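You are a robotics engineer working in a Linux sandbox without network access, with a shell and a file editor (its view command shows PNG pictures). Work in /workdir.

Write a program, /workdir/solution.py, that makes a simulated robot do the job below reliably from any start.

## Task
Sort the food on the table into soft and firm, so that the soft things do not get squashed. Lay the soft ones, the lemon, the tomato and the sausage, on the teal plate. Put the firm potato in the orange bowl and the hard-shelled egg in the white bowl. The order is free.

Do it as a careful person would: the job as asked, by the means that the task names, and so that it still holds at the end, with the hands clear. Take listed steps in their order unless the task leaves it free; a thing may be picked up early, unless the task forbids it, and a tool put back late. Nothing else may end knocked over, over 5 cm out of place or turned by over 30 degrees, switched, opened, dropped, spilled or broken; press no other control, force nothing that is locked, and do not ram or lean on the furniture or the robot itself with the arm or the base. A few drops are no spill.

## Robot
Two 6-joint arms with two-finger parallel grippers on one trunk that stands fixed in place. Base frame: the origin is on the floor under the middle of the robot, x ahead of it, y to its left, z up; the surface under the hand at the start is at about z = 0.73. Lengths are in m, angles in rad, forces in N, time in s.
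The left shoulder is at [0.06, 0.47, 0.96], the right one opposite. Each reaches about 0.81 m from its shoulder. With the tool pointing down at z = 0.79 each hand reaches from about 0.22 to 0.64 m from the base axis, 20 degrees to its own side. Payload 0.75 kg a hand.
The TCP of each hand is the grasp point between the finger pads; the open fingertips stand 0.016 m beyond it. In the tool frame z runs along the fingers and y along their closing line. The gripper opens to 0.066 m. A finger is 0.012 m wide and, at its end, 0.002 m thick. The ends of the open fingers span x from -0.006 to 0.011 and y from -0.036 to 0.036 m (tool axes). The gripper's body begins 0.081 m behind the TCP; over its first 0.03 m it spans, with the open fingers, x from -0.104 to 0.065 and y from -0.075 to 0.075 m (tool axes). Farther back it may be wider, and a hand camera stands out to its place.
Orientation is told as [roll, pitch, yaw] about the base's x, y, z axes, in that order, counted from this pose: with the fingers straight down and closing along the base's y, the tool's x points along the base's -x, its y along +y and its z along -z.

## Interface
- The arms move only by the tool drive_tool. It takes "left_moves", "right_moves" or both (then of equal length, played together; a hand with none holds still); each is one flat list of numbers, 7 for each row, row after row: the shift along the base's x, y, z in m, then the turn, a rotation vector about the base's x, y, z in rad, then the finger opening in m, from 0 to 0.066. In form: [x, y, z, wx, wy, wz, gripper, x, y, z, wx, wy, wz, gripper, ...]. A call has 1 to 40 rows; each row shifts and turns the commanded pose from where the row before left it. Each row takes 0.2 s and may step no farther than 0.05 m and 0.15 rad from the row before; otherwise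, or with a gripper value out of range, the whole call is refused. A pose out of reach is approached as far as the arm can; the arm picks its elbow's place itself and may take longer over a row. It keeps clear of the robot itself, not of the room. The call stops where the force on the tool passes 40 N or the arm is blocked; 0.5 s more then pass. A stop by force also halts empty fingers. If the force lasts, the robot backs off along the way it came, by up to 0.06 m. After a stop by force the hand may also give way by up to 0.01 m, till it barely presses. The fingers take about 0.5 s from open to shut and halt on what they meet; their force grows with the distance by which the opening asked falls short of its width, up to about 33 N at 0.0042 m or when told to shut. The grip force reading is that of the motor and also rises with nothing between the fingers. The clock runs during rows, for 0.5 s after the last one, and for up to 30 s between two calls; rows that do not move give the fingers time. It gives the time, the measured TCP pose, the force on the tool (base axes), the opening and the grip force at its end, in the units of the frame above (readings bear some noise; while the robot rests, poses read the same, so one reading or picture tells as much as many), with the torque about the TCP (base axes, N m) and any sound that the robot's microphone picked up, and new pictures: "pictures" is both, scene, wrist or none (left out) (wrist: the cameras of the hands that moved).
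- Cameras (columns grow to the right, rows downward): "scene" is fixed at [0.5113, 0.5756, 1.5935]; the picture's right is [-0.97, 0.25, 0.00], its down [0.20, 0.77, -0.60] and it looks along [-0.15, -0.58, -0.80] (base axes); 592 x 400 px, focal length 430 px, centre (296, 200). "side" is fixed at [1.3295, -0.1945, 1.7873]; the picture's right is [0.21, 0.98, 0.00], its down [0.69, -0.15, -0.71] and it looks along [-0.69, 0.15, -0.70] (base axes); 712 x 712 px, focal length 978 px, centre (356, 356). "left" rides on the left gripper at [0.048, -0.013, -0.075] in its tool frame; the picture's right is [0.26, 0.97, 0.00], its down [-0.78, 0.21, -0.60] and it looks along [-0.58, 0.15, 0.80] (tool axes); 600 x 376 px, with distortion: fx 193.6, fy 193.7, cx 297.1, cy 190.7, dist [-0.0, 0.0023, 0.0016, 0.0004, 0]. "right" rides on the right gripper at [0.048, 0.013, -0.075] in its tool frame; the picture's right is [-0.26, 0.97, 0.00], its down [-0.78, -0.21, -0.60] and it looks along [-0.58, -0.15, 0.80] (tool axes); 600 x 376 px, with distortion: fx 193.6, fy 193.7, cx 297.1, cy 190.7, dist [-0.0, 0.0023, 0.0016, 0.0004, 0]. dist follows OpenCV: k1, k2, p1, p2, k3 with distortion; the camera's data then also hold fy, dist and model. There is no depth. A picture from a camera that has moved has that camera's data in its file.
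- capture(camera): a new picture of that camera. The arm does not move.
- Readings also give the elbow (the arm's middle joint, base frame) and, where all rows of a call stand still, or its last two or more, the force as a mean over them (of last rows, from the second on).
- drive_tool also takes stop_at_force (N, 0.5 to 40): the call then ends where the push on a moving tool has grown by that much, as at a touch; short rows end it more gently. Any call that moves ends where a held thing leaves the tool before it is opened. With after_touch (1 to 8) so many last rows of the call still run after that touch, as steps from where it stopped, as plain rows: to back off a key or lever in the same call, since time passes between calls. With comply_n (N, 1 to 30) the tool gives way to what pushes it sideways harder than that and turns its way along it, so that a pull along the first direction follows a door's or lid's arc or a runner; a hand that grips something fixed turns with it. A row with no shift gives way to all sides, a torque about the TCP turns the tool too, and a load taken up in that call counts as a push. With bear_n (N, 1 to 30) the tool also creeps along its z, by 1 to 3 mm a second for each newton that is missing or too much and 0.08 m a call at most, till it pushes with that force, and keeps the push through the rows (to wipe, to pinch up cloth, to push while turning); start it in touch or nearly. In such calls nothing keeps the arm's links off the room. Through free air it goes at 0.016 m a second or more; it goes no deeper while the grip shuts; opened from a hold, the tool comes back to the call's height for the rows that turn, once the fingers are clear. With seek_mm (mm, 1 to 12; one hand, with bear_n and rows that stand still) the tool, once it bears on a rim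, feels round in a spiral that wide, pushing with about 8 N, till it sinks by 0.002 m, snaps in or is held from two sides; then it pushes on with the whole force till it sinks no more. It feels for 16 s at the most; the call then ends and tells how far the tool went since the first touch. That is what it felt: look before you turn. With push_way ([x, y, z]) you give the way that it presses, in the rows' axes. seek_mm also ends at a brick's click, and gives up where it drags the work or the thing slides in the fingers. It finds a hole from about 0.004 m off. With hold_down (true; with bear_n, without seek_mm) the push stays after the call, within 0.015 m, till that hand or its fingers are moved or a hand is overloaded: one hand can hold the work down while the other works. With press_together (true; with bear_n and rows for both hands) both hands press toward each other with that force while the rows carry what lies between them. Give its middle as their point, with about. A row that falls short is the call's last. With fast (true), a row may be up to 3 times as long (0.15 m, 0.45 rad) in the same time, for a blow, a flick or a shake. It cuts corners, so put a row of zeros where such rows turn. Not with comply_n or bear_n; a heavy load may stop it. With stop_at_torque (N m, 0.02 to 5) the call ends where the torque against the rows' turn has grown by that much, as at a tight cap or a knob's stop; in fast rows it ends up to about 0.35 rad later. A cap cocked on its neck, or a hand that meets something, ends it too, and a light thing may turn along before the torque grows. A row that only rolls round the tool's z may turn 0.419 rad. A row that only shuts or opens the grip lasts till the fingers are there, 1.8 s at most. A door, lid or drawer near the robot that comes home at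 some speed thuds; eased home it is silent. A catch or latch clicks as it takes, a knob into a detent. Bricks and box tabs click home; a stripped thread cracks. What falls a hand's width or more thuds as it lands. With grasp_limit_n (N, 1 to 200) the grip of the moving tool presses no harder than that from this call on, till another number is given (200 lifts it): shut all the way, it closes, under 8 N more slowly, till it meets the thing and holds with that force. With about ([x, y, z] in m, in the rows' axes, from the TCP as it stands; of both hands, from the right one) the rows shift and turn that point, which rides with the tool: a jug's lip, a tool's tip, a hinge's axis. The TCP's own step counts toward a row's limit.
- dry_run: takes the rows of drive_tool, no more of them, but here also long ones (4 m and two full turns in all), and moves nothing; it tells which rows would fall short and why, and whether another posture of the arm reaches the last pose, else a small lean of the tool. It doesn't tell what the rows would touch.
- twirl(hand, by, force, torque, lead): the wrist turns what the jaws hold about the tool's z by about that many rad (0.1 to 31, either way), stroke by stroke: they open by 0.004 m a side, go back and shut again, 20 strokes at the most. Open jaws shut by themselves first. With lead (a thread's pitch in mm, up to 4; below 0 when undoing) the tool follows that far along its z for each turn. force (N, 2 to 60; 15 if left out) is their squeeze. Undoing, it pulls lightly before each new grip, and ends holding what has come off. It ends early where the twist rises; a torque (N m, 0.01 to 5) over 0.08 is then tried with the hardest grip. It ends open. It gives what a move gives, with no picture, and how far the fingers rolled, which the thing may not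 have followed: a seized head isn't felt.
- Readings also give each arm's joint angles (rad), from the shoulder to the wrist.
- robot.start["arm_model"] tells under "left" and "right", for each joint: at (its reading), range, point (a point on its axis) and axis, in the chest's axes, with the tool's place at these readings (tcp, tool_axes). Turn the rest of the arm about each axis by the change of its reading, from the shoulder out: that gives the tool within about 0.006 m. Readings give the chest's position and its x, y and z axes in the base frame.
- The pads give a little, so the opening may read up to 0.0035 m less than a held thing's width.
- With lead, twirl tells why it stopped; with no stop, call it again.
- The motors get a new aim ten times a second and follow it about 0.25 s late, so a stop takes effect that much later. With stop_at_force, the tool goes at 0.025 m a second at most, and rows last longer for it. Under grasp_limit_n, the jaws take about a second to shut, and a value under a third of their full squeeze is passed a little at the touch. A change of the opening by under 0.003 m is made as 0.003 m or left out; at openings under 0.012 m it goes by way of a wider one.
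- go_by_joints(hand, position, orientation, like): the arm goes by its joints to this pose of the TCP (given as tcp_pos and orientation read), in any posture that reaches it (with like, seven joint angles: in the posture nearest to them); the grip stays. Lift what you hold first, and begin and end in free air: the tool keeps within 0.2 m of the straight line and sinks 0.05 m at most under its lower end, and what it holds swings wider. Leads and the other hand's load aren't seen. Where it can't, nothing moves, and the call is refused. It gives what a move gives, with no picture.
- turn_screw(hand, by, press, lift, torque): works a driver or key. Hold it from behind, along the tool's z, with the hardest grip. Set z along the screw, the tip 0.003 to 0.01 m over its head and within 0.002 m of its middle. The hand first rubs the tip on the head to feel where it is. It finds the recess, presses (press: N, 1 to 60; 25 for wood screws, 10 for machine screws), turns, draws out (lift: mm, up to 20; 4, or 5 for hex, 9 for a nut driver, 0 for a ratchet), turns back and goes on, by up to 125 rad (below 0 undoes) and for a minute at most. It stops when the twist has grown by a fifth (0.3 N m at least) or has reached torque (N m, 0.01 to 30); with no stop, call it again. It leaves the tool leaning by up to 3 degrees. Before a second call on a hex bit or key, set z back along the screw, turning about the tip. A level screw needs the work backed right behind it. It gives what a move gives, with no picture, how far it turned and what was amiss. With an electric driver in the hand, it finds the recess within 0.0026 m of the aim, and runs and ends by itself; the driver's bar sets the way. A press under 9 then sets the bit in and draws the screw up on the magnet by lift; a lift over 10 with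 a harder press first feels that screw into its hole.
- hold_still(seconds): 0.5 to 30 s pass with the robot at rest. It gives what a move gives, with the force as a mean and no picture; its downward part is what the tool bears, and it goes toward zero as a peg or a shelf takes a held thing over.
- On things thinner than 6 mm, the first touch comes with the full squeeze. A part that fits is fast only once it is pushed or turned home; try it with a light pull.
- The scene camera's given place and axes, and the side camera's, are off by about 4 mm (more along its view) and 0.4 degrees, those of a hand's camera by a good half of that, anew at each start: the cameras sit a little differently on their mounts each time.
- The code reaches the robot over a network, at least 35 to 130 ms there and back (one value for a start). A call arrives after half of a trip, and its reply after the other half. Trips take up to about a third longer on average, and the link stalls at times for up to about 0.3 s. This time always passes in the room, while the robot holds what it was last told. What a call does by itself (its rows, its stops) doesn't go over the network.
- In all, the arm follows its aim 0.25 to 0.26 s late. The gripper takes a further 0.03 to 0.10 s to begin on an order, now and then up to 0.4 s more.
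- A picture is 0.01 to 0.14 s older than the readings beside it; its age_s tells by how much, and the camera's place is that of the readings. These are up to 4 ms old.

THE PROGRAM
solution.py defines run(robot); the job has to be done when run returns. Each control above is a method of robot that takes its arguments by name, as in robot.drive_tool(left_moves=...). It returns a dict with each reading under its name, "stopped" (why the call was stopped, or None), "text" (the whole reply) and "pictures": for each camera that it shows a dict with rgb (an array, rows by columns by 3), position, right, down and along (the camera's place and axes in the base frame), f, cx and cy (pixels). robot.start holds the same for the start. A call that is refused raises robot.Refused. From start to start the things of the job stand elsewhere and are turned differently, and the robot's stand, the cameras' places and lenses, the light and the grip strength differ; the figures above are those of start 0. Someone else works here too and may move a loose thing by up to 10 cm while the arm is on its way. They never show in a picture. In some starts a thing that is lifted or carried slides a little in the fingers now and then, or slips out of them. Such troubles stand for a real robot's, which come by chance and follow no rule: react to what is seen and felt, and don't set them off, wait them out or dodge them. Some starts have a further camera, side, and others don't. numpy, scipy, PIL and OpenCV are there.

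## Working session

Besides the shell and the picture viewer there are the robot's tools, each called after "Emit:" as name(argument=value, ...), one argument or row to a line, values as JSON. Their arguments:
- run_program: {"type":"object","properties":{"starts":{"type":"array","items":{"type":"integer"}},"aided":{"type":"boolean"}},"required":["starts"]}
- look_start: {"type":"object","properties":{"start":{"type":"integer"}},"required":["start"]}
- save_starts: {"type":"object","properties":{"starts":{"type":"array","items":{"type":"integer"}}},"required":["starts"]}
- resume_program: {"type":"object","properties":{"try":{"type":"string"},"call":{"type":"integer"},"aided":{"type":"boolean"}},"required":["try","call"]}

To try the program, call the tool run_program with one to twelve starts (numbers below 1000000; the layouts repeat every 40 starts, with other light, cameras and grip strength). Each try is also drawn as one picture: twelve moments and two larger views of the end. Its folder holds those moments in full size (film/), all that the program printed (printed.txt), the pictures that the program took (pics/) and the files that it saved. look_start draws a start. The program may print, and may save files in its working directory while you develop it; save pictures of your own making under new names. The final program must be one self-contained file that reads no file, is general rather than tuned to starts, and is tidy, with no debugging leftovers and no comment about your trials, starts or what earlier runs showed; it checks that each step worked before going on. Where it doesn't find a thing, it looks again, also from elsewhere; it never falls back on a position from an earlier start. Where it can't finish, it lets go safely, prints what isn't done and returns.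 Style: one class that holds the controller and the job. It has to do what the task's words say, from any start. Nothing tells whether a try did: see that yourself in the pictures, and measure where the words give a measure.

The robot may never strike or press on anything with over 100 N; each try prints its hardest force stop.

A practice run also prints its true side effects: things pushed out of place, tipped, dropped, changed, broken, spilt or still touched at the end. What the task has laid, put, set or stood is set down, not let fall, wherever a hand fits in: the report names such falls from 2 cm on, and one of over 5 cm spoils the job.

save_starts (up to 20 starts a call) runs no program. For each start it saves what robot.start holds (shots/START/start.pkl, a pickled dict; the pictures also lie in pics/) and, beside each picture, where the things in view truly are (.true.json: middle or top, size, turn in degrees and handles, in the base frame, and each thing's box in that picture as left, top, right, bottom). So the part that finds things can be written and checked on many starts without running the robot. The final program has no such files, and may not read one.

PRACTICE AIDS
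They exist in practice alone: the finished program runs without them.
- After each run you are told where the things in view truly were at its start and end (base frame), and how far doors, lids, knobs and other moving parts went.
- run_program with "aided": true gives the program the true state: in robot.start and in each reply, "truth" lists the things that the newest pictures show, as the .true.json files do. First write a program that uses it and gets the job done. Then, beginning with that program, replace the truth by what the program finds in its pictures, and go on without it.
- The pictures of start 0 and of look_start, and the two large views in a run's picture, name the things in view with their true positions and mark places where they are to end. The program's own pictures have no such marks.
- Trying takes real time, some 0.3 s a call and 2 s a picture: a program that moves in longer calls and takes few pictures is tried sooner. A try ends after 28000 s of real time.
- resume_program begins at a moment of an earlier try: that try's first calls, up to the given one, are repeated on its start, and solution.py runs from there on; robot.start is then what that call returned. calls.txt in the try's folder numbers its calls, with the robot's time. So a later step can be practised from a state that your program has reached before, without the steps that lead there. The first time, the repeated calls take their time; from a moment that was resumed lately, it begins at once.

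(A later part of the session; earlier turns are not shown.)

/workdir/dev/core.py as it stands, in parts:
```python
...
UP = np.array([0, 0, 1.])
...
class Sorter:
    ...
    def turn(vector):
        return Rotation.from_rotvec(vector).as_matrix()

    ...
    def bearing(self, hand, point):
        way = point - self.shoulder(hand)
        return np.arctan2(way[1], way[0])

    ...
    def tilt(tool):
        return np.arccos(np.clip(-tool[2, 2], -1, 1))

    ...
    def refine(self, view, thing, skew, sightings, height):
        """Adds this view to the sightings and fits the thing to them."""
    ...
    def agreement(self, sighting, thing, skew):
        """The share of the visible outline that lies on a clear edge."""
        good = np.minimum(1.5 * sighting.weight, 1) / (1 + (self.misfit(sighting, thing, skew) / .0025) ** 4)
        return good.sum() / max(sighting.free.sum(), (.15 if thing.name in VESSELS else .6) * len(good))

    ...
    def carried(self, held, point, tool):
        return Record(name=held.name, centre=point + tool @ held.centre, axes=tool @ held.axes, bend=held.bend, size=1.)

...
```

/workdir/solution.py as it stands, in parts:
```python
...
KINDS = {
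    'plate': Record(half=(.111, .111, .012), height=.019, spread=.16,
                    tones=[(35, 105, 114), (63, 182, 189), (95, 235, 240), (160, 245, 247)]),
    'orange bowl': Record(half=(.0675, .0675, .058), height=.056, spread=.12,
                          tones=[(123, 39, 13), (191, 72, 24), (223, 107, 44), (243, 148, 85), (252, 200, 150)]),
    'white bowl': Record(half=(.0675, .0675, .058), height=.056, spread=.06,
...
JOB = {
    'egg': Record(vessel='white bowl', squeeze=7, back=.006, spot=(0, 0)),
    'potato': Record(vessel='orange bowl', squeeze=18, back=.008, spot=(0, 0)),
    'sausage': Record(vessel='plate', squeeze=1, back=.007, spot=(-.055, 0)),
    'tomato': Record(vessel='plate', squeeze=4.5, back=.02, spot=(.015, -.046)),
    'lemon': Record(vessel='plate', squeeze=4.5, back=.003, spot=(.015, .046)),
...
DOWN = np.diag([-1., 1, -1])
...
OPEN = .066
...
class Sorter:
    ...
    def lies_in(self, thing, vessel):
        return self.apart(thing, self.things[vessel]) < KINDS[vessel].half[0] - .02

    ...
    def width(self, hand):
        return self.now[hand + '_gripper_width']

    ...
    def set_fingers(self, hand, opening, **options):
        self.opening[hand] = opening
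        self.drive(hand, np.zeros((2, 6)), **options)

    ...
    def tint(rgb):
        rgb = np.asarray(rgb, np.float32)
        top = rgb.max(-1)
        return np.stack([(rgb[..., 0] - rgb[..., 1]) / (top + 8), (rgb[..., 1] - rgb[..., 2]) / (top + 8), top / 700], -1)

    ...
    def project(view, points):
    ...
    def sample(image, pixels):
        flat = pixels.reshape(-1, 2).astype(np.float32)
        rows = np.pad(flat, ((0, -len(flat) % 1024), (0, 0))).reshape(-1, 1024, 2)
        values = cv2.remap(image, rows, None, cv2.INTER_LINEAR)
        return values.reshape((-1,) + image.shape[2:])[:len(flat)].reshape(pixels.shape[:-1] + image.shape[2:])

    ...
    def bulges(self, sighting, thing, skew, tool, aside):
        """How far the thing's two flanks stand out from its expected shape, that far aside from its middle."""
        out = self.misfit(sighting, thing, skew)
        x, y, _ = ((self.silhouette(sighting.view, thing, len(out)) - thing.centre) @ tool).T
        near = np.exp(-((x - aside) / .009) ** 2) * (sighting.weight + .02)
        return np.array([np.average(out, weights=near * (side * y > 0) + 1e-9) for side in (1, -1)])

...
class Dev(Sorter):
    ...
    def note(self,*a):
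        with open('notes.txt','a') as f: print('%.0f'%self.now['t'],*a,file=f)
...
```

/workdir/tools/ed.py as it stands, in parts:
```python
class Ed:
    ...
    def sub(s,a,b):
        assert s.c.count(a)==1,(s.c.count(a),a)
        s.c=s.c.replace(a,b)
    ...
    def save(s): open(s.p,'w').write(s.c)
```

```bash
cd /workdir; sed -n 720,1100p dev/core.py; echo -------; cat dev/dev_tail.py; cat tools/build.sh tools/ed.py tools/brief.sh
```

```text
            self.note('visit', name, vessel.centre * 1000, 'skew', np.degrees(self.skew[hand]))
        except Setback:
            # Glare may hide it from the hand's camera; then a clear and steady sight from afar will do.
            self.park(hand)
            seen, score = self.search(self.overview(), name)
            self.note('AFAR', name, seen.centre * 1000, 'score %.2f' % score)
            if score < .35 or self.apart(seen, surveyed) > .03:
                raise
            vessel = surveyed
        self.things[name] = self.settled[name] = vessel

    # ------------------------------------------------------------------ taking

    def plan_grasp(self, hand, name):
        """The cheapest way for this hand to take the thing; its tool is None if there is none."""
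        thing, (long, short, _) = self.things[name], KINDS[name].half
        bearing, plans = self.bearing(hand, thing.centre), [Record(tool=None, room=-1, cost=np.inf)]
        under = [vessel for vessel in VESSELS if self.lies_in(thing, vessel)]
        for twist in np.arange(24) * np.pi / 12:
            yaw = self.wrap(self.heading(thing) + twist, bearing)
            width = 2 * np.hypot(short * np.cos(twist), long * np.sin(twist))
            tool = self.leaning(hand, thing.centre, yaw, 0, .14)
            if tool is None or abs(yaw - bearing) > 2.3 or width > (.058 if name == 'egg' else 2 * short + .0005):
                continue
            opening = min(OPEN, width + .018)
            points = thing.centre + self.hand_points(opening) @ tool.T
            deepest = max(.003, (self.ground(thing.centre) + .004 - points[:, 2].min()) / -tool[2, 2])
            back = max(deepest, JOB[name].back)
            room = self.room(points - back * tool[:, 2], [name] + under)
            cost = (100 * max(.01 - room, 0) + .1 * abs(yaw - bearing) + 15 * (width - 2 * short) + 30 * back
                    + self.tilt(tool) + 2 * abs(tool[2, 1]))
            plans.append(Record(tool=tool, opening=opening, back=back, deepest=deepest, room=room, cost=cost))
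        return min(plans, key=lambda plan: plan.cost)

    def approach(self, hand, name, plan):
        """Feeds the fingers down by sight till they stand just over the thing's flanks."""
        if self.opening[hand] != plan.opening:
            self.set_fingers(hand, plan.opening)
        thing, skew, sightings = self.things[name], np.zeros(3), []
        tool, goal, planned, aside = plan.tool, thing.centre, self.heading(thing), 0
        height = self.ground(goal) + KINDS[name].height
        slack = max((plan.opening - 2 * KINDS[name].half[1]) / 4, .0008)
        for stage, above in enumerate((.13, .085, .055) + (.036,) * 5):
            self.move(hand, goal - above * tool[:, 2], tool @ self.turn(-skew), pace=.012,
                      within=.005 if stage < 2 else .002)
            thing, skew = self.sight(hand, thing, skew, sightings, height)
            if stage < 3 and name != 'tomato':
                tool = self.turn((self.heading(thing) - planned) * UP) @ plan.tool
            if stage < 2 and name == 'potato':      # too thick at its middle to come free of the open fingers
                aside = min((-.01, .01), key=lambda x: sum(self.bulges(s, thing, skew, tool, x).sum() for s in sightings))
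            goal = thing.centre + tool @ (aside, self.bulges(sightings[-1], thing, skew, tool, aside) @ (.5, -.5), 0)
            miss = (goal - self.pose(hand)[0]) @ tool
            if stage >= 3 and abs(miss[1]) < slack and abs(miss[0]) < .004:
                break
        self.learn(hand, skew)
        return goal, tool

    def shut(self, hand, name):
        """Shuts the fingers gently; under a very light squeeze they may need more time or a little more force."""
        for factor in (1, 1, 1.5):
            self.set_fingers(hand, 0, grasp_limit_n=JOB[name].squeeze * factor)
            if self.width(hand) < min(2 * KINDS[name].half[1] + .002, OPEN - .001) or self.now[hand + '_grip_force'] > 3:
                break
        self.note('shut', name, self.width(hand) * 1000, self.now[hand + '_grip_force'])

    def take(self, hand, name):
        """Shuts the fingers on the thing and tells how it sits in them."""
        plan = self.plan_grasp(hand, name)
        self.note('take', name, hand, 'tilt %.0f room %.1f back %.1f' % (np.degrees(np.arccos(-plan.tool[2, 2] * .99999)), plan.room * 1000, plan.back * 1000))
        goal, tool = self.approach(hand, name, plan)
        back = plan.back
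        for regrips in range(3, -1, -1):
            grip = goal - back * tool[:, 2]
            self.move(hand, grip, tool, within=.002, pace=.006, tries=2)
            self.note('down', name, (grip - self.pose(hand)[0]) @ tool * 1000, self.now[hand + '_wrist_force'])
            if (grip - self.pose(hand)[0]) @ tool[:, 2] > .008:
                raise Setback(f'the fingers did not get down round the {name}')
            self.shut(hand, name)
            # The tomato all but fills the gripper, so the tips take it just above its widest part.
            short = .0595 - self.width(hand)
            if name != 'tomato' or short < 0 or back <= plan.deepest or not regrips:
                break
            self.let_go(hand, plan.opening)
            back = max(back - min(.002 + short, .006), plan.deepest)
        if self.width(hand) < 1.1 * KINDS[name].half[1]:
            raise Setback(f'the {name} is not between the fingers')
        thing, (point, tool) = self.things[name], self.pose(hand)
        held = Record(name=name, centre=(thing.centre - point) @ tool * [1, 0, 1], axes=tool.T @ thing.axes,
                      bend=thing.bend, size=thing.size, width=self.width(hand))
        held.offset = held.centre - self.seat(self.look(hand), held)
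        return held

    # ------------------------------------------------------------------ setting down

    def holds(self, hand, held):
        return self.opening[hand] == 0 and self.width(hand) > .55 * held.width

    def check_hold(self, hand, held):
        if not self.holds(hand, held):
            raise Setback(f'the {held.name} slipped out of the fingers')

    def carried(self, held, point, tool):
        return Record(name=held.name, centre=point + tool @ held.centre, axes=tool @ held.axes, bend=held.bend, size=1.)

    def seat(self, view, held):
        """Where the picture shows the middle of the held thing, in the tool's frame."""
        thing, sightings = self.carried(held, view.tcp, view.tool), []
        for _ in range(2):
            sightings.clear()
            thing, skew = self.refine(view, thing, np.zeros(3), sightings, None)
        self.note('seat', held.name, held.centre * 1000, (thing.centre - view.tcp) @ view.tool * 1000, 'agree %.2f' % self.agreement(sightings[0], thing, skew))
        self.skewed(view, np.zeros(3))
        return (thing.centre - view.tcp) @ view.tool

    def load_points(self, held):
        """Points on the held thing, in the tool's frame."""
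        ball = self.unit(np.stack(np.meshgrid(*[np.arange(-3., 4)] * 3), -1).reshape(-1, 3))
        return held.centre + self.skin(held, ball)

    def free_spots(self, hand, name, vessel):
        """Where the thing might be set down, and the best such place; without a vessel, on the table."""
        if vessel is None:
            grid = self.places(name, (.2, -.4), (.6, .4), .025).reshape(-1, 3)
            inside = Delaunay(self.on_table, qhull_options='QJ').find_simplex(grid[:, :2]) >= 0 if len(self.on_table) > 3 else []
            return [*grid[inside], self.things[name].centre], np.array([.36, 0, 0])
        middle, reach = self.things[vessel].centre, .066 if vessel == 'plate' else 0
        grid = self.places(name, middle[:2] - reach, middle[:2] + reach + .001, .011).reshape(-1, 3)
        wish = middle + self.turn(self.bearing(hand, middle) * UP) @ (*JOB[name].spot, 0)
        return grid[np.linalg.norm((grid - middle)[:, :2], axis=-1) < reach + .002], wish

    def plan_release(self, hand, held, vessel):
        """The cheapest pose that leaves the held thing just over a free spot."""
        name, plans = held.name, []
        opening = min(OPEN, held.width + .016)
        food = self.load_points(held)
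        load = np.concatenate([food, self.hand_points(opening)])
        spots, wish = self.free_spots(hand, name, vessel)
        for spot in spots:
            bearing = self.bearing(hand, spot)
            for swing in np.arange(-6, 7) * np.pi / 12:
                tool = self.leaning(hand, spot, bearing + swing, 0, .04)
                if tool is None:
                    continue
                point = spot - tool @ held.centre
                points = point + load @ tool.T
                lift = (self.ground(points) - points[:, 2]).max() + .004
                room = self.room(points + lift * UP, (name, vessel))
                cost = (100 * max(.012 - room, 0) + 60 * lift + .1 * abs(swing) + 3 * max(self.tilt(tool) - .7, 0)
                        + 20 * np.linalg.norm((spot - wish)[:2]))
                if vessel is None:
                    cost += 500 * max(.02 - room, 0)
                else:
                    out = np.linalg.norm((points[:len(food)] - self.things[vessel].centre)[:, :2], axis=-1).max()
                    cost += 100 * max(out + .015 - KINDS[vessel].half[0], 0)
                plans.append(Record(point=point + lift * UP, tool=tool, opening=opening, lift=lift, room=room, cost=cost))
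        if not plans:
            raise Setback(f'the {hand} hand does not reach a place for the {name}')
        return min(plans, key=lambda plan: plan.cost)

    def headroom(self, held, poses):
        """The height of the TCP at which the hand and its load pass over everything at these poses."""
        load = np.concatenate([self.load_points(held), self.hand_points(held.width)])
        swept = np.concatenate([point * [1, 1, 0] + load @ tool.T for point, tool in poses])
        height = TABLE + .026 - swept[:, 2].min()
        while height < TABLE + .2 and self.room(swept + height * UP, [held.name]) < .018:
            height += .004
        self.note('carry', held.name, 'bottom %.0f' % ((height + swept[:, 2].min() - TABLE) * 1000))
        return height + (.02 if held.name == 'sausage' else 0)      # its ends droop

    def carry(self, hand, held, plan):
        """Carries the held thing to over its place, each leg as low as it can, so that a slip does no harm."""
        route = self.route(hand, plan.point, plan.tool, .012)
        level = route[0][0][2]
        for end in range(len(route), 1, -5)[::-1]:
            leg, last = route[max(end - 6, 0):end], end == len(route)
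            height = max(self.headroom(held, leg), plan.point[2] + .015 if last else 0)
            if height > level + .008:
                point, tool = self.pose(hand)
                self.move(hand, np.r_[point[:2], height], tool, within=.008, pace=.012)
                self.check_hold(hand, held)
            (point, tool), level = leg[-1], height
            self.move(hand, np.r_[point[:2], height], tool, within=.007, pace=.02, tries=1 + last)
            self.check_hold(hand, held)

    def inspect(self, hand, held, vessel):
        """Sees how the thing now sits in the fingers; tells whether its vessel still stands where it was."""
        view = self.look(hand)
        if held.name != 'sausage':
            held.centre = (self.seat(view, held) + held.offset) * [1, 0, 1]
        if vessel is None:
            return True
        self.cover(view.free, view, self.silhouette(view, self.carried(held, view.tcp, view.tool)))
        known = self.things[vessel]
        # From here the hand's camera sees too little of the plate's rim to search for it.
        reach, margin = (.01, .03) if vessel == 'plate' else (.13, .012)
        seen = self.recognise(view, vessel, known.centre, reach)
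        if seen is None:
            (seen, score), margin = self.search(self.overview(), vessel), .03
            self.note('fixed', vessel, 'score %.2f' % score, (seen.centre - known.centre) * 1000)
            if score < .15:
                raise Setback(f'the {vessel} is not seen')
        if self.apart(seen, known) < margin:
            return True
        self.note('VESSEL MOVED', vessel, (seen.centre - known.centre) * 1000)
        for thing in [self.things[name] for name in JOB if self.lies_in(self.things[name], vessel)]:
            thing.centre = thing.centre + seen.centre - known.centre
        self.things[vessel] = self.settled[vessel] = seen
        return False

    def set_down(self, hand, held, vessel):
        """Lowers the held thing into the vessel, or without one onto the table, and lets go."""
        for _ in range(4):
            self.carry(hand, held, self.plan_release(hand, held, vessel))
            if self.inspect(hand, held, vessel):
                break
        else:
            raise Setback(f'the {vessel} is seen at a new place each time')
        plan = self.plan_release(hand, held, vessel)
        self.note('release', held.name, plan.point * 1000, 'tilt %.0f lift %.1f room %.1f' % (np.degrees(np.arccos(-plan.tool[2, 2] * .99999)), plan.lift * 1000, plan.room * 1000))
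        point, tool = self.pose(hand)
        if np.linalg.norm((plan.point - point)[:2]) > .007 or np.linalg.norm(self.between(tool, plan.tool)) > .1:
            self.carry(hand, held, plan)
        self.move(hand, plan.point + .012 * UP, plan.tool, pace=.008, tries=1)
        self.move(hand, plan.point, plan.tool, within=.003, pace=.004, tries=2)
        self.note('at', (plan.point - self.pose(hand)[0]) * 1000, self.width(hand) * 1000, self.now[hand + '_wrist_force'])
        self.check_hold(hand, held)
        self.let_go(hand, plan.opening)
        self.things[held.name] = self.carried(held, *self.pose(hand))
        self.rise(hand)
        self.set_fingers(hand, OPEN)

    def deliver(self, hand, held, vessel):
        """Sets the thing down in the vessel or, where that fails, back on the table."""
        for target in (vessel, vessel, vessel, None, None):
            try:
                return self.set_down(hand, held, target)
            except Setback as setback:
                self.drive(hand, np.zeros((4, 6)))
                if not self.holds(hand, held):
                    raise
                print(f'Trying again with the {held.name}: {setback}')
                self.note('RETRY', setback)
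        raise Setback(f'the {held.name} could not be set down')

    def confirm(self, hand, name):
        """Checks by sight that the thing lies in its vessel."""
        vessel = JOB[name].vessel
        self.regard(hand, self.things[name].centre, .14)
        seen, score = self.spot(self.look(hand), name, self.things[vessel].centre, KINDS[vessel].half[0] - .022)
        self.note('confirm', name, 'score %.2f' % score, (seen.centre - self.things[name].centre) * 1000)
        if score < .12:
            raise Setback(f'the {name} is not seen in the {vessel}')
        self.things[name] = self.settled[name] = seen

    # ------------------------------------------------------------------ the job

    def pending(self):
        return [name for name in JOB
                if self.things[name] is not self.settled.get(name) or not self.lies_in(self.things[name], JOB[name].vessel)]

    def serving(self, hand, vessel):
        return self.facing(hand, self.near_side(hand, vessel), 0, .04)

    def best_hand(self, name):
        """The hand that takes the thing most easily; one that also reaches its vessel comes first."""
        def cost(hand):
            tool = self.serving(hand, JOB[name].vessel)
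            return self.plan_grasp(hand, name).cost + (5 if tool is None else 2 * self.tilt(tool))
        return min(HANDS, key=cost)

    def transfer(self, name):
        """Brings one thing to its vessel, or to where the other hand can take it over."""
        vessel = JOB[name].vessel
        for doubtful in (vessel, name):
            if doubtful in self.unsure:
                self.seek(doubtful)
        hand = self.best_hand(name)
        if not self.mount[hand].any():
            self.calibrate(hand)
        direct = self.serving(hand, vessel) is not None
        if direct:
            self.visit(hand, vessel)
        skew = self.skew[hand]
        self.hover(hand, name, lambda: self.plan_grasp(hand, name).tool, spare=vessel)
        if self.lies_in(self.things[name], vessel):
            self.settled[name] = self.things[name]
            return
        self.settled.pop(name, None)
        held = self.take(hand, name)
        self.skew[hand] = skew
        self.deliver(hand, held, vessel if direct else None)
        if self.lies_in(self.things[name], vessel):
            self.confirm(hand, name)

    def withdraw(self):
        """Lets go and brings both hands clear of the table."""
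        for hand in HANDS:
            for _ in range(3):
                try:
                    if self.opening[hand] == 0:
                        self.let_go(hand, min(OPEN, self.width(hand) + .03))
                    self.park(hand)
                    if self.opening[hand] != OPEN:
                        self.set_fingers(hand, OPEN)
                    break
                except Setback as setback:
                    print(f'Withdrawing the {hand} hand: {setback}')

    def work(self):
        while True:
            self.withdraw()
            self.survey()
            names = [name for name in self.pending() if self.attempts[name] < ATTEMPTS]
            if not names:
                break
            name = min(names, key=lambda name: (self.attempts[name] // 2,
                                                self.plan_grasp(self.best_hand(name), name).room < .003))
            self.attempts[name] += 1
            try:
                self.transfer(name)
            except Setback as setback:
                print(f'Starting anew with the {name}: {setback}')
                self.note('SETBACK', name, setback)
        for name in self.pending():
            print(f'Not done: the {name} is not known to lie in the {JOB[name].vessel}.')


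def run(robot):
    Sorter(robot).work()
-------

import pickle, traceback, time
np.set_printoptions(precision=1,suppress=True,linewidth=200)
class Dev(Sorter):
    log=[]
    def note(self,*a):
        with open('notes.txt','a') as f: print('%.0f'%self.now['t'],*a,file=f)
    def make_view(self,camera,picture):
        self.log.append((camera,dict(self.now,pictures={camera:picture}),self.skew.get(camera),self.mount.get(camera),dict(self.things)))
        return super().make_view(camera,picture)
    def drive(self,hand,rows,**o):
        try: super().drive(hand,rows,**o)
        finally:
            with open('moves.txt','a') as f: print('%.1f'%self.now['t'],hand,len(rows),np.array(self.now[hand+'_tcp_pos'])*1000,np.degrees(self.now[hand+'_orientation']),self.now[hand+'_wrist_force'],'%.1f'%(self.width(hand)*1000),self.now[hand+'_grip_force'],'J %.2f %.2f'%tuple(self.now[hand+'_joint angles'][4:6]),self.now['stopped'] or '',[l for l in self.now['text'].split('\n') if 'sound' in l or 'hear' in l or 'out of reach' in l],file=f)
def run(robot):
    if NOSIDE: robot.start['pictures'].pop('side',None)
    x=Dev(robot)
    try: x.work()
    finally: pickle.dump(x.log,open('log.pkl','wb'))
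#!/bin/bash
cd /workdir; (cat dev/core.py; echo "NOSIDE=${1:-0}"; cat dev/dev_tail.py) > solution.py; python3 -c "import ast;ast.parse(open('solution.py').read())"
class Ed:
    def __init__(s,p='/workdir/dev/core.py'): s.p=p; s.c=open(p).read()
    def sub(s,a,b):
        assert s.c.count(a)==1,(s.c.count(a),a)
        s.c=s.c.replace(a,b)
    def between(s,a,b,new):
        assert s.c.count(a)==1,(s.c.count(a),a)
        i=s.c.index(a); j=s.c.index(b,i) if b else len(s.c)
        s.c=s.c[:i]+new+s.c[j:]
    def save(s): open(s.p,'w').write(s.c)
#!/bin/bash
for d in /workdir/runs/$1*; do echo "== $(basename $d)"; grep -E "SETBACK|RETRY|STUCK|MOVED|AFAR|fixed" $d/notes.txt | cut -c1-170 | head -20
awk '/shut/{printf "%s %.1f/%.1f; ",substr($3,1,3),$4,$5} /confirm/{printf "ok %s | ",$5} END{print ""}' $d/notes.txt
grep -o "J [-0-9.]* [-0-9.]*" $d/moves.txt | awk 'BEGIN{m=9}{if($3<m)m=$3; a=$2<0?-$2:$2; if(a>M)M=a}END{printf "min bend %.2f max roll %.2f; ",m,M}'; echo "short: $(grep -c 'out of reach' $d/moves.txt)"; grep -E "sound|hear" $d/moves.txt | sed 's/ left.*\[\x27/ /; s/ right.*\[\x27/ /' | head -5; done
```

```bash
cd /workdir; cp dev/core.py dev/core_027.py
python3 - <<'E'
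import sys; sys.path.insert(0,'tools')
from ed import Ed
e=Ed()
e.sub("(.01, .03) if vessel == 'plate' else (.13, .012)","(.01, .03) if vessel == 'plate' else (.13, .02)")
e.sub("""        self.skew[hand] = np.clip(self.skew[hand] + self.turn(-self.bearing(hand, point) * UP) @ tool[:, :2] @ skew[:2], -.12, .12)
""","""        further = self.turn(-self.bearing(hand, point) * UP) @ tool[:, :2] @ skew[:2]
        self.skew[hand] = np.clip(self.skew[hand] + further, -.12, .12)
""")
e.sub("        self.note_total = total, grid\n","")
e.sub("""            thing, skew = self.refine(view, thing, np.zeros(3), sightings, None)
        self.note('seat', held.name, held.centre * 1000, (thing.centre - view.tcp) @ view.tool * 1000, 'agree %.2f' % self.agreement(sightings[0], thing, skew))
""","""            thing, _ = self.refine(view, thing, np.zeros(3), sightings, None)
        self.note('seat', held.name, held.centre * 1000, (thing.centre - view.tcp) @ view.tool * 1000)
""")
e.sub("""        thing, sightings = self.carried(held, view.tcp, view.tool), []
        for _ in range(2):
            sightings.clear()
            thing, _ = self.refine(view, thing, np.zeros(3), sightings, None)
""","""        thing = self.carried(held, view.tcp, view.tool)
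        for _ in range(2):
            thing, _ = self.refine(view, thing, np.zeros(3), [], None)
""")
e.sub("opening=opening, lift=lift, room=room, cost=cost))","opening=opening, cost=cost))")
e.sub("'tilt %.0f lift %.1f room %.1f' % (np.degrees(np.arccos(-plan.tool[2, 2] * .99999)), plan.lift * 1000, plan.room * 1000))","'tilt %.0f' % np.degrees(self.tilt(plan.tool)))")
e.save()
E
cat > tools/final.sh <<'E'
#!/bin/bash
cd /workdir; grep -v '^\s*self\.note(' dev/core.py > solution.py; python3 -m py_compile solution.py && echo compiled
grep -n note solution.py; awk 'length>125{print FILENAME": "FNR": "length}' solution.py; wc -l solution.py
python3 -m pyflakes solution.py 2>/dev/null
E
chmod +x tools/final.sh; tools/final.sh; awk 'length>120{print FNR": "length": "$0}' solution.py
```

```text
compiled
solution.py: 437: 129
solution.py: 830: 129
1027 solution.py
228: 124:         return [(via[:3], self.turn(via[3:6]) @ self.turn(via[6] * UP) @ DOWN) for via in np.linspace(start, end, legs + 1)]
277: 122:             count = int(np.clip(np.ceil(max(np.linalg.norm(twist[:3]) / stride, np.linalg.norm(twist[3:]) / .12)), 1, 36))
295: 121:         """Opens the fingers. They ignore an order under 3 mm, so round a wide thing they may have to shut more first."""
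335: 122:         return np.stack([(rgb[..., 0] - rgb[..., 1]) / (top + 8), (rgb[..., 1] - rgb[..., 2]) / (top + 8), top / 700], -1)
363: 125:             eye=np.array(picture['position'], float), axes=np.array([picture[k] for k in ('right', 'down', 'along')], float),
427: 123:         strength = self.sample(np.sqrt(cv2.GaussianBlur(edges, (0, 0), 1.2)), self.project(view, points - shifts[:, None]))
437: 129:             shift = least_squares(lambda s: np.r_[((self.project(view, points - s) - found) * normal).sum(-1) * clear, s / .005],
761: 122:                 aside = min((-.01, .01), key=lambda x: sum(self.bulges(s, thing, skew, tool, x).sum() for s in sightings))
773: 121:             if self.width(hand) < min(2 * KINDS[name].half[1] + .002, OPEN - .001) or self.now[hand + '_grip_force'] > 3:
830: 129:             inside = Delaunay(self.on_table, qhull_options='QJ').find_simplex(grid[:, :2]) >= 0 if len(self.on_table) > 3 else []
958: 124:                 if self.things[name] is not self.settled.get(name) or not self.lies_in(self.things[name], JOB[name].vessel)]
```

```bash
cd /workdir
python3 - <<'E'
import sys; sys.path.insert(0,'tools')
from ed import Ed
e=Ed()
e.sub("""        return [(via[:3], self.turn(via[3:6]) @ self.turn(via[6] * UP) @ DOWN) for via in np.linspace(start, end, legs + 1)]
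""","""        return [(via[:3], self.turn(via[3:6]) @ self.turn(via[6] * UP) @ DOWN)
                for via in np.linspace(start, end, legs + 1)]
""")
e.sub("""            count = int(np.clip(np.ceil(max(np.linalg.norm(twist[:3]) / stride, np.linalg.norm(twist[3:]) / .12)), 1, 36))
""","""            needed = max(np.linalg.norm(twist[:3]) / stride, np.linalg.norm(twist[3:]) / .12)
            count = int(np.clip(np.ceil(needed), 1, 36))
""")
e.sub("They ignore an order under 3 mm, so round a wide thing they may have to shut more first.","They ignore an order under 3 mm, so on a wide thing they may have to shut more first.")
e.sub("""        rgb = np.asarray(rgb, np.float32)
        top = rgb.max(-1)
        return np.stack([(rgb[..., 0] - rgb[..., 1]) / (top + 8), (rgb[..., 1] - rgb[..., 2]) / (top + 8), top / 700], -1)
""","""        red, green, blue = channels = np.moveaxis(np.asarray(rgb, np.float32), -1, 0)
        top = channels.max(0)
        return np.stack([(red - green) / (top + 8), (green - blue) / (top + 8), top / 700], -1)
""")
e.sub("""            eye=np.array(picture['position'], float), axes=np.array([picture[k] for k in ('right', 'down', 'along')], float),
""","""            eye=np.array(picture['position'], float),
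            axes=np.array([picture[key] for key in ('right', 'down', 'along')], float),
""")
e.sub("""        strength = self.sample(np.sqrt(cv2.GaussianBlur(edges, (0, 0), 1.2)), self.project(view, points - shifts[:, None]))
""","""        broad = np.sqrt(cv2.GaussianBlur(edges, (0, 0), 1.2))
        strength = self.sample(broad, self.project(view, points - shifts[:, None]))
""")
e.sub("""            shift = least_squares(lambda s: np.r_[((self.project(view, points - s) - found) * normal).sum(-1) * clear, s / .005],
                                  shift, loss='soft_l1', f_scale=.4, x_scale=.001).x
""","""            shift = least_squares(
                lambda s: np.r_[((self.project(view, points - s) - found) * normal).sum(-1) * clear, s / .005],
                shift, loss='soft_l1', f_scale=.4, x_scale=.001).x
""")
e.sub("""                aside = min((-.01, .01), key=lambda x: sum(self.bulges(s, thing, skew, tool, x).sum() for s in sightings))
""","""                aside = min((-.01, .01),
                            key=lambda x: sum(self.bulges(s, thing, skew, tool, x).sum() for s in sightings))
""")
e.sub("""        for factor in (1, 1, 1.5):
            self.set_fingers(hand, 0, grasp_limit_n=JOB[name].squeeze * factor)
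            if self.width(hand) < min(2 * KINDS[name].half[1] + .002, OPEN - .001) or self.now[hand + '_grip_force'] > 3:
""","""        touching = min(2 * KINDS[name].half[1] + .002, OPEN - .001)
        for factor in (1, 1, 1.5):
            self.set_fingers(hand, 0, grasp_limit_n=JOB[name].squeeze * factor)
            if self.width(hand) < touching or self.now[hand + '_grip_force'] > 3:
""")
e.sub("""            inside = Delaunay(self.on_table, qhull_options='QJ').find_simplex(grid[:, :2]) >= 0 if len(self.on_table) > 3 else []
""","""            inside = []
            if len(self.on_table) > 3:
                inside = Delaunay(self.on_table, qhull_options='QJ').find_simplex(grid[:, :2]) >= 0
""")
e.sub("""        return [name for name in JOB
                if self.things[name] is not self.settled.get(name) or not self.lies_in(self.things[name], JOB[name].vessel)]
""","""        return [name for name, job in JOB.items()
                if self.things[name] is not self.settled.get(name) or not self.lies_in(self.things[name], job.vessel)]
""")
e.save()
E
tools/final.sh; awk 'length>120{print FNR": "length": "$0}' solution.py
python3 - <<'E'
import ast,re
src=open('/workdir/solution.py').read()
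t=ast.parse(src)
cls=[n for n in t.body if isinstance(n,ast.ClassDef) and n.name=='Sorter'][0]
for f in cls.body:
    if isinstance(f,ast.FunctionDef):
        if len(re.findall(r'\.'+f.name+r'\b',src))==0: print('unused method',f.name)
        st={n.id for n in ast.walk(f) if isinstance(n,ast.Name) and isinstance(n.ctx,ast.Store)}|{a.arg for a in f.args.args}
        ld={n.id for n in ast.walk(f) if isinstance(n,ast.Name) and isinstance(n.ctx,ast.Load)}
        u=st-ld-{'_'}
        if u: print(f.name,u)
for n in t.body:
    if isinstance(n,ast.Assign):
        k=n.targets[0].id
        if len(re.findall(r'\b'+k+r'\b',src))<2: print('unused',k)
import sys; sys.path.insert(0,'/workdir'); sys.path.insert(0,'/workdir/dev')
import numpy as np, solution, core_027
x=np.random.rand(5,7,3)*255
print(np.abs(solution.Sorter.tint(x)-core_027.Sorter.tint(x)).max())
E
```

```text
compiled
1036 solution.py
unused method __init__
carried {'self'}
0.0
```

```bash
cd /workdir
python3 - <<'E'
import sys; sys.path.insert(0,'tools')
from ed import Ed
e=Ed()
e.sub("    def carried(self, held, point, tool):","    @staticmethod\n    def carried(held, point, tool):")
e.save()
E
tools/final.sh; cp solution.py dev/final_028.py
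```

```text
compiled
1037 solution.py
```

Emit:
run_program(
  starts=[20,21,22,23,24,25,26,27,28,29],
)

```text
start 20: the program ran to its end; ended at 422 s after 297 calls; force stops 0; side effects: none; picture: runs/028_start20/film.png
truly, at the start (base frame, m): lemon middle [0.322, 0.173, 0.758]; teal melamine plate middle [0.617, 0.325, 0.74], turned 81.0 degrees; tomato middle [0.452, 0.066, 0.756]; sausage middle [0.415, 0.384, 0.742]; potato middle [0.3, 0.011, 0.756], turned -140.0 degrees; orange melamine bowl middle [0.606, 0.079, 0.758], turned 175.0 degrees; egg middle [0.457, -0.109, 0.749], turned 120.0 degrees; white melamine bowl middle [0.617, -0.085, 0.758], turned -9.0 degrees; cream checker middle [0.505, -0.21, 0.746], turned -168.0 degrees; cream checker middle [0.465, -0.25, 0.746], turned -118.0 degrees; cream checker middle [0.545, -0.25, 0.746], turned -171.0 degrees; cream checker middle [0.465, -0.33, 0.746], turned -119.0 degrees; cream checker middle [0.505, -0.37, 0.746], turned -177.0 degrees; cream checker middle [0.465, -0.41, 0.746], turned -100.0 degrees
truly, at the end (base frame, m): lemon middle [0.648, 0.365, 0.762]; teal melamine plate middle [0.617, 0.325, 0.74], turned 81.0 degrees; tomato middle [0.619, 0.279, 0.76]; sausage middle [0.563, 0.334, 0.746]; potato middle [0.614, 0.075, 0.761], turned -168.0 degrees; orange melamine bowl middle [0.607, 0.079, 0.758], turned 175.0 degrees; egg middle [0.606, -0.096, 0.756], turned 86.0 degrees; white melamine bowl middle [0.607, -0.096, 0.758], turned -15.0 degrees; cream checker middle [0.465, -0.33, 0.746], turned -119.0 degrees; cream checker middle [0.465, -0.25, 0.746], turned -118.0 degrees; cream checker middle [0.465, -0.41, 0.746], turned -100.0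 degrees
Starting anew with the potato: the potato is seen at a new place each time

start 21: the program ran to its end; ended at 469 s after 345 calls; force stops 0; side effects: none; picture: runs/028_start21/film.png
truly, at the start (base frame, m): lemon middle [0.367, 0.158, 0.758]; teal melamine plate middle [0.593, 0.298, 0.74], turned 167.0 degrees; tomato middle [0.301, 0.041, 0.756]; sausage middle [0.3, 0.304, 0.742]; potato middle [0.303, -0.06, 0.756], turned 6.0 degrees; orange melamine bowl middle [0.472, 0.03, 0.758], turned 180.0 degrees; egg middle [0.338, -0.21, 0.749], turned 66.0 degrees; white melamine bowl middle [0.524, -0.137, 0.758], turned 92.0 degrees; cream checker middle [0.382, -0.26, 0.746], turned -168.0 degrees; cream checker middle [0.342, -0.3, 0.746], turned -118.0 degrees; cream checker middle [0.422, -0.3, 0.746], turned -171.0 degrees
truly, at the end (base frame, m): lemon middle [0.625, 0.333, 0.762]; teal melamine plate middle [0.593, 0.298, 0.74], turned 167.0 degrees; tomato middle [0.592, 0.248, 0.76]; sausage middle [0.537, 0.311, 0.746]; potato middle [0.475, 0.033, 0.76], turned -32.0 degrees; orange melamine bowl middle [0.472, 0.03, 0.758], turned 180.0 degrees; egg middle [0.528, -0.135, 0.753], turned 104.0 degrees; white melamine bowl middle [0.524, -0.137, 0.758], turned 92.0 degrees; cream checker middle [0.343, -0.295, 0.746], turned -118.0 degrees; cream checker middle [0.342, -0.375, 0.746], turned -119.0 degrees; cream checker middle [0.384, -0.255, 0.746], turned -169.0 degrees; cream checker middle [0.341, -0.455, 0.746], turned -100.0 degrees; cream checker middle [0.382, -0.415, 0.746], turned -178.0 degrees; cream checker middle [0.423, -0.296, 0.746], turned -171.0 degrees; cream checker middle [0.38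, -0.495, 0.746], turned -160.0 degrees; cream checker middle [0.34, -0.535, 0.746], turned -128.0 degrees
Starting anew with the egg: the egg slipped out of the fingers
Starting anew with the egg: the egg slipped out of the fingers

start 22: the program ran to its end; ended at 361 s after 271 calls; force stops 0; side effects: none; picture: runs/028_start22/film.png
truly, at the start (base frame, m): lemon middle [0.394, 0.127, 0.758]; teal melamine plate middle [0.614, 0.161, 0.74], turned 86.0 degrees; tomato middle [0.355, -0.013, 0.756]; sausage middle [0.378, 0.213, 0.742]; potato middle [0.332, -0.158, 0.756], turned 158.0 degrees; orange melamine bowl middle [0.595, -0.056, 0.758], turned 171.0 degrees; egg middle [0.425, -0.253, 0.749], turned 113.0 degrees; white melamine bowl middle [0.579, -0.258, 0.758], turned 167.0 degrees; cream checker middle [0.48, -0.384, 0.746], turned -168.0 degrees; cream checker middle [0.44, -0.424, 0.746], turned -118.0 degrees
truly, at the end (base frame, m): lemon middle [0.659, 0.189, 0.762]; teal melamine plate middle [0.613, 0.162, 0.74], turned 86.0 degrees; tomato middle [0.609, 0.114, 0.76]; sausage middle [0.569, 0.185, 0.746]; potato middle [0.603, -0.051, 0.764], turned -172.0 degrees; orange melamine bowl middle [0.593, -0.06, 0.758], turned 172.0 degrees; egg middle [0.581, -0.271, 0.754], turned 91.0 degrees; white melamine bowl middle [0.579, -0.258, 0.758], turned 167.0 degrees; cream checker middle [0.44, -0.424, 0.746], turned -118.0 degrees

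start 23: the program ran to its end; ended at 348 s after 253 calls; force stops 0; side effects: none; picture: runs/028_start23/film.png
truly, at the start (base frame, m): lemon middle [0.423, 0.136, 0.758]; teal melamine plate middle [0.6, 0.269, 0.74], turned 178.0 degrees; tomato middle [0.332, 0.002, 0.756]; sausage middle [0.356, 0.268, 0.742]; potato middle [0.327, -0.114, 0.756], turned 17.0 degrees; orange melamine bowl middle [0.486, -0.02, 0.758], turned -180.0 degrees; egg middle [0.397, -0.13, 0.752], turned -114.0 degrees; white melamine bowl middle [0.543, -0.169, 0.758], turned 89.0 degrees; cream checker middle [0.396, -0.31, 0.746], turned -168.0 degrees; cream checker middle [0.356, -0.35, 0.746], turned -118.0 degrees
truly, at the end (base frame, m): lemon middle [0.638, 0.313, 0.762]; teal melamine plate middle [0.6, 0.269, 0.74], turned 178.0 degrees; tomato middle [0.604, 0.223, 0.76]; sausage middle [0.546, 0.288, 0.746]; potato middle [0.478, -0.019, 0.76], turned 59.0 degrees; orange melamine bowl middle [0.482, -0.022, 0.758], turned 175.0 degrees; egg middle [0.53, -0.175, 0.753], turned -50.0 degrees; white melamine bowl middle [0.543, -0.169, 0.758], turned 89.0 degrees; cream checker middle [0.356, -0.35, 0.746], turned -118.0 degrees; cream checker middle [0.396, -0.31, 0.746], turned -168.0 degrees; cream checker middle [0.356, -0.43, 0.746], turned -119.0 degrees; cream checker middle [0.436, -0.35, 0.746], turned -171.0 degrees; cream checker middle [0.396, -0.47, 0.746], turned -177.0 degrees; cream checker middle [0.356, -0.51, 0.746], turned -100.0 degrees

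start 24: the program ran to its end; ended at 366 s after 273 calls; force stops 0; side effects: none; picture: runs/028_start24/film.png
truly, at the start (base frame, m): lemon middle [0.351, 0.248, 0.758]; teal melamine plate middle [0.669, 0.322, 0.74], turned -62.0 degrees; tomato middle [0.498, 0.051, 0.756]; sausage middle [0.455, 0.275, 0.742]; potato middle [0.334, -0.044, 0.756], turned -173.0 degrees; orange melamine bowl middle [0.633, 0.071, 0.758], turned 176.0 degrees; egg middle [0.314, -0.183, 0.749], turned 9.0 degrees; white melamine bowl middle [0.563, -0.08, 0.758], turned -180.0 degrees; cream checker middle [0.473, -0.21, 0.746], turned -168.0 degrees; cream checker middle [0.433, -0.25, 0.746], turned -118.0 degrees; cream checker middle [0.513, -0.25, 0.746], turned -171.0 degrees; cream checker middle [0.433, -0.33, 0.746], turned -119.0 degrees; cream checker middle [0.473, -0.37, 0.746], turned -177.0 degrees; cream checker middle [0.433, -0.41, 0.746], turned -100.0 degrees; red checker middle [0.633, -0.29, 0.746], turned -108.0 degrees; red checker middle [0.593, -0.33, 0.746], turned -106.0 degrees
truly, at the end (base frame, m): lemon middle [0.706, 0.365, 0.762]; teal melamine plate middle [0.668, 0.322, 0.74], turned -63.0 degrees; tomato middle [0.675, 0.278, 0.76]; sausage middle [0.615, 0.33, 0.746]; potato middle [0.643, 0.063, 0.765], turned 138.0 degrees; orange melamine bowl middle [0.634, 0.07, 0.758], turned 175.0 degrees; egg middle [0.57, -0.076, 0.753], turned -38.0 degrees; white melamine bowl middle [0.563, -0.08, 0.758], turned -180.0 degrees; cream checker middle [0.433, -0.33, 0.746], turned -119.0 degrees; cream checker middle [0.433, -0.25, 0.746], turned -118.0 degrees; cream checker middle [0.433, -0.41, 0.746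], turned -100.0 degrees; cream checker middle [0.473, -0.37, 0.746], turned -177.0 degrees

start 25: the program ran to its end; ended at 364 s after 274 calls; force stops 0; side effects: none; picture: runs/028_start25/film.png
truly, at the start (base frame, m): lemon middle [0.33, 0.181, 0.758]; teal melamine plate middle [0.65, 0.248, 0.74], turned 89.0 degrees; tomato middle [0.445, 0.182, 0.756]; sausage middle [0.44, 0.298, 0.742]; potato middle [0.334, -0.044, 0.756], turned -3.0 degrees; orange melamine bowl middle [0.506, 0.005, 0.758], turned 90.0 degrees; egg middle [0.365, -0.116, 0.75], turned -123.0 degrees; white melamine bowl middle [0.665, -0.125, 0.758], turned 91.0 degrees; cream checker middle [0.48, -0.238, 0.746], turned -168.0 degrees; cream checker middle [0.44, -0.278, 0.746], turned -118.0 degrees; cream checker middle [0.52, -0.278, 0.746], turned -171.0 degrees; cream checker middle [0.44, -0.358, 0.746], turned -119.0 degrees; cream checker middle [0.48, -0.398, 0.746], turned -177.0 degrees; cream checker middle [0.44, -0.438, 0.746], turned -100.0 degrees; red checker middle [0.6, -0.358, 0.746], turned -106.0 degrees; red checker middle [0.64, -0.318, 0.746], turned -108.0 degrees
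truly, at the end (base frame, m): lemon middle [0.69, 0.278, 0.762]; teal melamine plate middle [0.65, 0.248, 0.74], turned 89.0 degrees; tomato middle [0.652, 0.201, 0.76]; sausage middle [0.598, 0.268, 0.746]; potato middle [0.508, 0.006, 0.76], turned 56.0 degrees; orange melamine bowl middle [0.506, 0.003, 0.758], turned 91.0 degrees; egg middle [0.69, -0.125, 0.754], turned 123.0 degrees; white melamine bowl middle [0.667, -0.124, 0.758], turned 91.0 degrees; cream checker middle [0.44, -0.278, 0.746], turned -118.0 degrees; cream checker middle [0.44, -0.358, 0.746], turned -119.0 degrees; cream checker middle [0.44, -0.438, 0.746], turned -100.0 degrees; cream checker middle [0.48, -0.238, 0.746], turned -168.0 degrees; cream checker middle [0.48, -0.398, 0.746], turned -177.0 degrees

start 26: the program ran to its end; ended at 704 s after 535 calls; force stops 0; side effects: none; picture: runs/028_start26/film.png
truly, at the start (base frame, m): lemon middle [0.297, 0.095, 0.758]; teal melamine plate middle [0.596, 0.202, 0.74], turned 85.0 degrees; tomato middle [0.337, -0.14, 0.756]; sausage middle [0.297, 0.267, 0.742]; potato middle [0.223, -0.15, 0.756], turned 84.0 degrees; orange melamine bowl middle [0.47, -0.083, 0.758], turned 180.0 degrees; egg middle [0.346, -0.203, 0.749], turned -135.0 degrees; white melamine bowl middle [0.483, -0.248, 0.758], turned -96.0 degrees; cream checker middle [0.38, -0.373, 0.746], turned -168.0 degrees; cream checker middle [0.34, -0.413, 0.746], turned -118.0 degrees; cream checker middle [0.42, -0.413, 0.746], turned -171.0 degrees; cream checker middle [0.34, -0.493, 0.746], turned -119.0 degrees
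truly, at the end (base frame, m): lemon middle [0.635, 0.238, 0.762]; teal melamine plate middle [0.596, 0.202, 0.74], turned 85.0 degrees; tomato middle [0.573, 0.177, 0.762]; sausage middle [0.553, 0.222, 0.746]; potato middle [0.223, -0.15, 0.756], turned 84.0 degrees; orange melamine bowl middle [0.47, -0.083, 0.758], turned 180.0 degrees; egg middle [0.482, -0.248, 0.753], turned 134.0 degrees; white melamine bowl middle [0.483, -0.248, 0.758], turned -96.0 degrees; cream checker middle [0.34, -0.413, 0.746], turned -118.0 degrees; cream checker middle [0.38, -0.373, 0.746], turned -168.0 degrees; cream checker middle [0.34, -0.493, 0.746], turned -119.0 degrees; cream checker middle [0.42, -0.413, 0.746], turned -171.0 degrees; cream checker middle [0.38, -0.533, 0.746], turned -177.0 degrees
Starting anew with the potato: the fingers did not get down round the potato
Starting anew with the potato: the fingers did not get down round the potato
Starting anew with the potato: the fingers did not get down round the potato
Starting anew with the potato: the fingers did not get down round the potato
Starting anew with the potato: the fingers did not get down round the potato
Starting anew with the potato: the fingers did not get down round the potato
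Starting anew with the potato: the fingers did not get down round the potato
Not done: the potato is not known to lie in the orange bowl.

start 27: the program ran to its end; ended at 364 s after 272 calls; force stops 0; side effects: none; picture: runs/028_start27/film.png
truly, at the start (base frame, m): lemon middle [0.425, 0.129, 0.758]; teal melamine plate middle [0.646, 0.216, 0.74], turned -30.0 degrees; tomato middle [0.35, 0.019, 0.756]; sausage middle [0.338, 0.245, 0.742]; potato middle [0.339, -0.132, 0.756], turned -1.0 degrees; orange melamine bowl middle [0.547, -0.023, 0.758], turned 0.0 degrees; egg middle [0.437, -0.256, 0.751], turned -10.0 degrees; white melamine bowl middle [0.555, -0.19, 0.758], turned 180.0 degrees; cream checker middle [0.418, -0.31, 0.746], turned -168.0 degrees; cream checker middle [0.378, -0.35, 0.746], turned -118.0 degrees; cream checker middle [0.458, -0.35, 0.746], turned -171.0 degrees; cream checker middle [0.378, -0.43, 0.746], turned -119.0 degrees
truly, at the end (base frame, m): lemon middle [0.69, 0.247, 0.762]; teal melamine plate middle [0.646, 0.216, 0.74], turned -30.0 degrees; tomato middle [0.654, 0.166, 0.76]; sausage middle [0.595, 0.24, 0.746]; potato middle [0.551, -0.022, 0.76], turned 45.0 degrees; orange melamine bowl middle [0.547, -0.024, 0.758], turned -1.0 degrees; egg middle [0.547, -0.194, 0.753], turned -37.0 degrees; white melamine bowl middle [0.555, -0.19, 0.758], turned 180.0 degrees; cream checker middle [0.378, -0.35, 0.746], turned -118.0 degrees; cream checker middle [0.418, -0.31, 0.746], turned -168.0 degrees; cream checker middle [0.378, -0.43, 0.746], turned -118.0 degrees; cream checker middle [0.458, -0.35, 0.746], turned -171.0 degrees; cream checker middle [0.378, -0.51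, 0.746], turned -100.0 degrees; cream checker middle [0.418, -0.47, 0.746], turned -177.0 degrees

start 28: the program ran to its end; ended at 721 s after 496 calls; force stops 2, the hardest at 40 N; side effects: none; picture: runs/028_start28/film.png
truly, at the start (base frame, m): lemon middle [0.399, 0.178, 0.758]; teal melamine plate middle [0.601, 0.276, 0.74], turned -84.0 degrees; tomato middle [0.357, 0.055, 0.756]; sausage middle [0.393, 0.298, 0.742]; potato middle [0.331, -0.049, 0.756], turned -64.0 degrees; orange melamine bowl middle [0.593, 0.03, 0.758], turned -180.0 degrees; egg middle [0.411, 0.011, 0.749], turned -111.0 degrees; white melamine bowl middle [0.565, -0.135, 0.758], turned 77.0 degrees; cream checker middle [0.503, -0.26, 0.746], turned -168.0 degrees; cream checker middle [0.463, -0.3, 0.746], turned -118.0 degrees; cream checker middle [0.543, -0.3, 0.746], turned -171.0 degrees; cream checker middle [0.463, -0.38, 0.746], turned -119.0 degrees
truly, at the end (base frame, m): lemon middle [0.639, 0.319, 0.762]; teal melamine plate middle [0.601, 0.276, 0.74], turned -84.0 degrees; tomato middle [0.603, 0.229, 0.76]; sausage middle [0.546, 0.293, 0.746]; potato middle [0.593, 0.031, 0.76], turned -27.0 degrees; orange melamine bowl middle [0.593, 0.033, 0.758], turned 177.0 degrees; egg middle [0.411, 0.011, 0.749], turned -111.0 degrees; white melamine bowl middle [0.565, -0.135, 0.758], turned 77.0 degrees; cream checker middle [0.473, -0.295, 0.746], turned -119.0 degrees; cream checker middle [0.463, -0.38, 0.746], turned -119.0 degrees
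Starting anew with the egg: the egg is not where it was seen
Starting anew with the egg: the egg is not where it was seen
Starting anew with the egg: stopped in row 3 (right hand): the force on the tool passed its limit at 40 N (the readings are from after the stop); the commanded pose is now the measured one
Starting anew with the egg: stopped in row 3 (right hand): the force on the tool passed its limit at 40 N (the readings are from after the stop); the commanded pose is now the measured one
Starting anew with the egg: the fingers did not get down round the egg
Starting anew with the egg: the egg is out of the reach of the left hand
Starting anew with the egg: the egg is not where it was seen
Not done: the egg is not known to lie in the white bowl.

start 29: the program ran to its end; ended at 367 s after 260 calls; force stops 0; side effects: none; picture: runs/028_start29/film.png
truly, at the start (base frame, m): lemon middle [0.301, 0.119, 0.758]; teal melamine plate middle [0.571, 0.216, 0.74], turned -4.0 degrees; tomato middle [0.404, -0.025, 0.756]; sausage middle [0.373, 0.207, 0.742]; potato middle [0.275, -0.092, 0.756], turned 178.0 degrees; orange melamine bowl middle [0.595, -0.02, 0.758], turned -169.0 degrees; egg middle [0.255, -0.184, 0.749], turned -69.0 degrees; white melamine bowl middle [0.598, -0.186, 0.758], turned -1.0 degrees; cream checker middle [0.43, -0.328, 0.746], turned -168.0 degrees; cream checker middle [0.39, -0.368, 0.746], turned -118.0 degrees; cream checker middle [0.47, -0.368, 0.746], turned -171.0 degrees; cream checker middle [0.39, -0.448, 0.746], turned -119.0 degrees
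truly, at the end (base frame, m): lemon middle [0.607, 0.246, 0.762]; teal melamine plate middle [0.571, 0.216, 0.74], turned -4.0 degrees; tomato middle [0.557, 0.169, 0.76]; sausage middle [0.526, 0.236, 0.746]; potato middle [0.603, -0.019, 0.76], turned -133.0 degrees; orange melamine bowl middle [0.597, -0.017, 0.758], turned -169.0 degrees; egg middle [0.598, -0.185, 0.753], turned -81.0 degrees; white melamine bowl middle [0.598, -0.186, 0.758], turned -1.0 degrees; cream checker middle [0.39, -0.368, 0.746], turned -118.0 degrees; cream checker middle [0.43, -0.328, 0.746], turned -168.0 degrees; cream checker middle [0.39, -0.448, 0.746], turned -119.0 degrees; cream checker middle [0.47, -0.368, 0.746], turned -171.0 degrees
```

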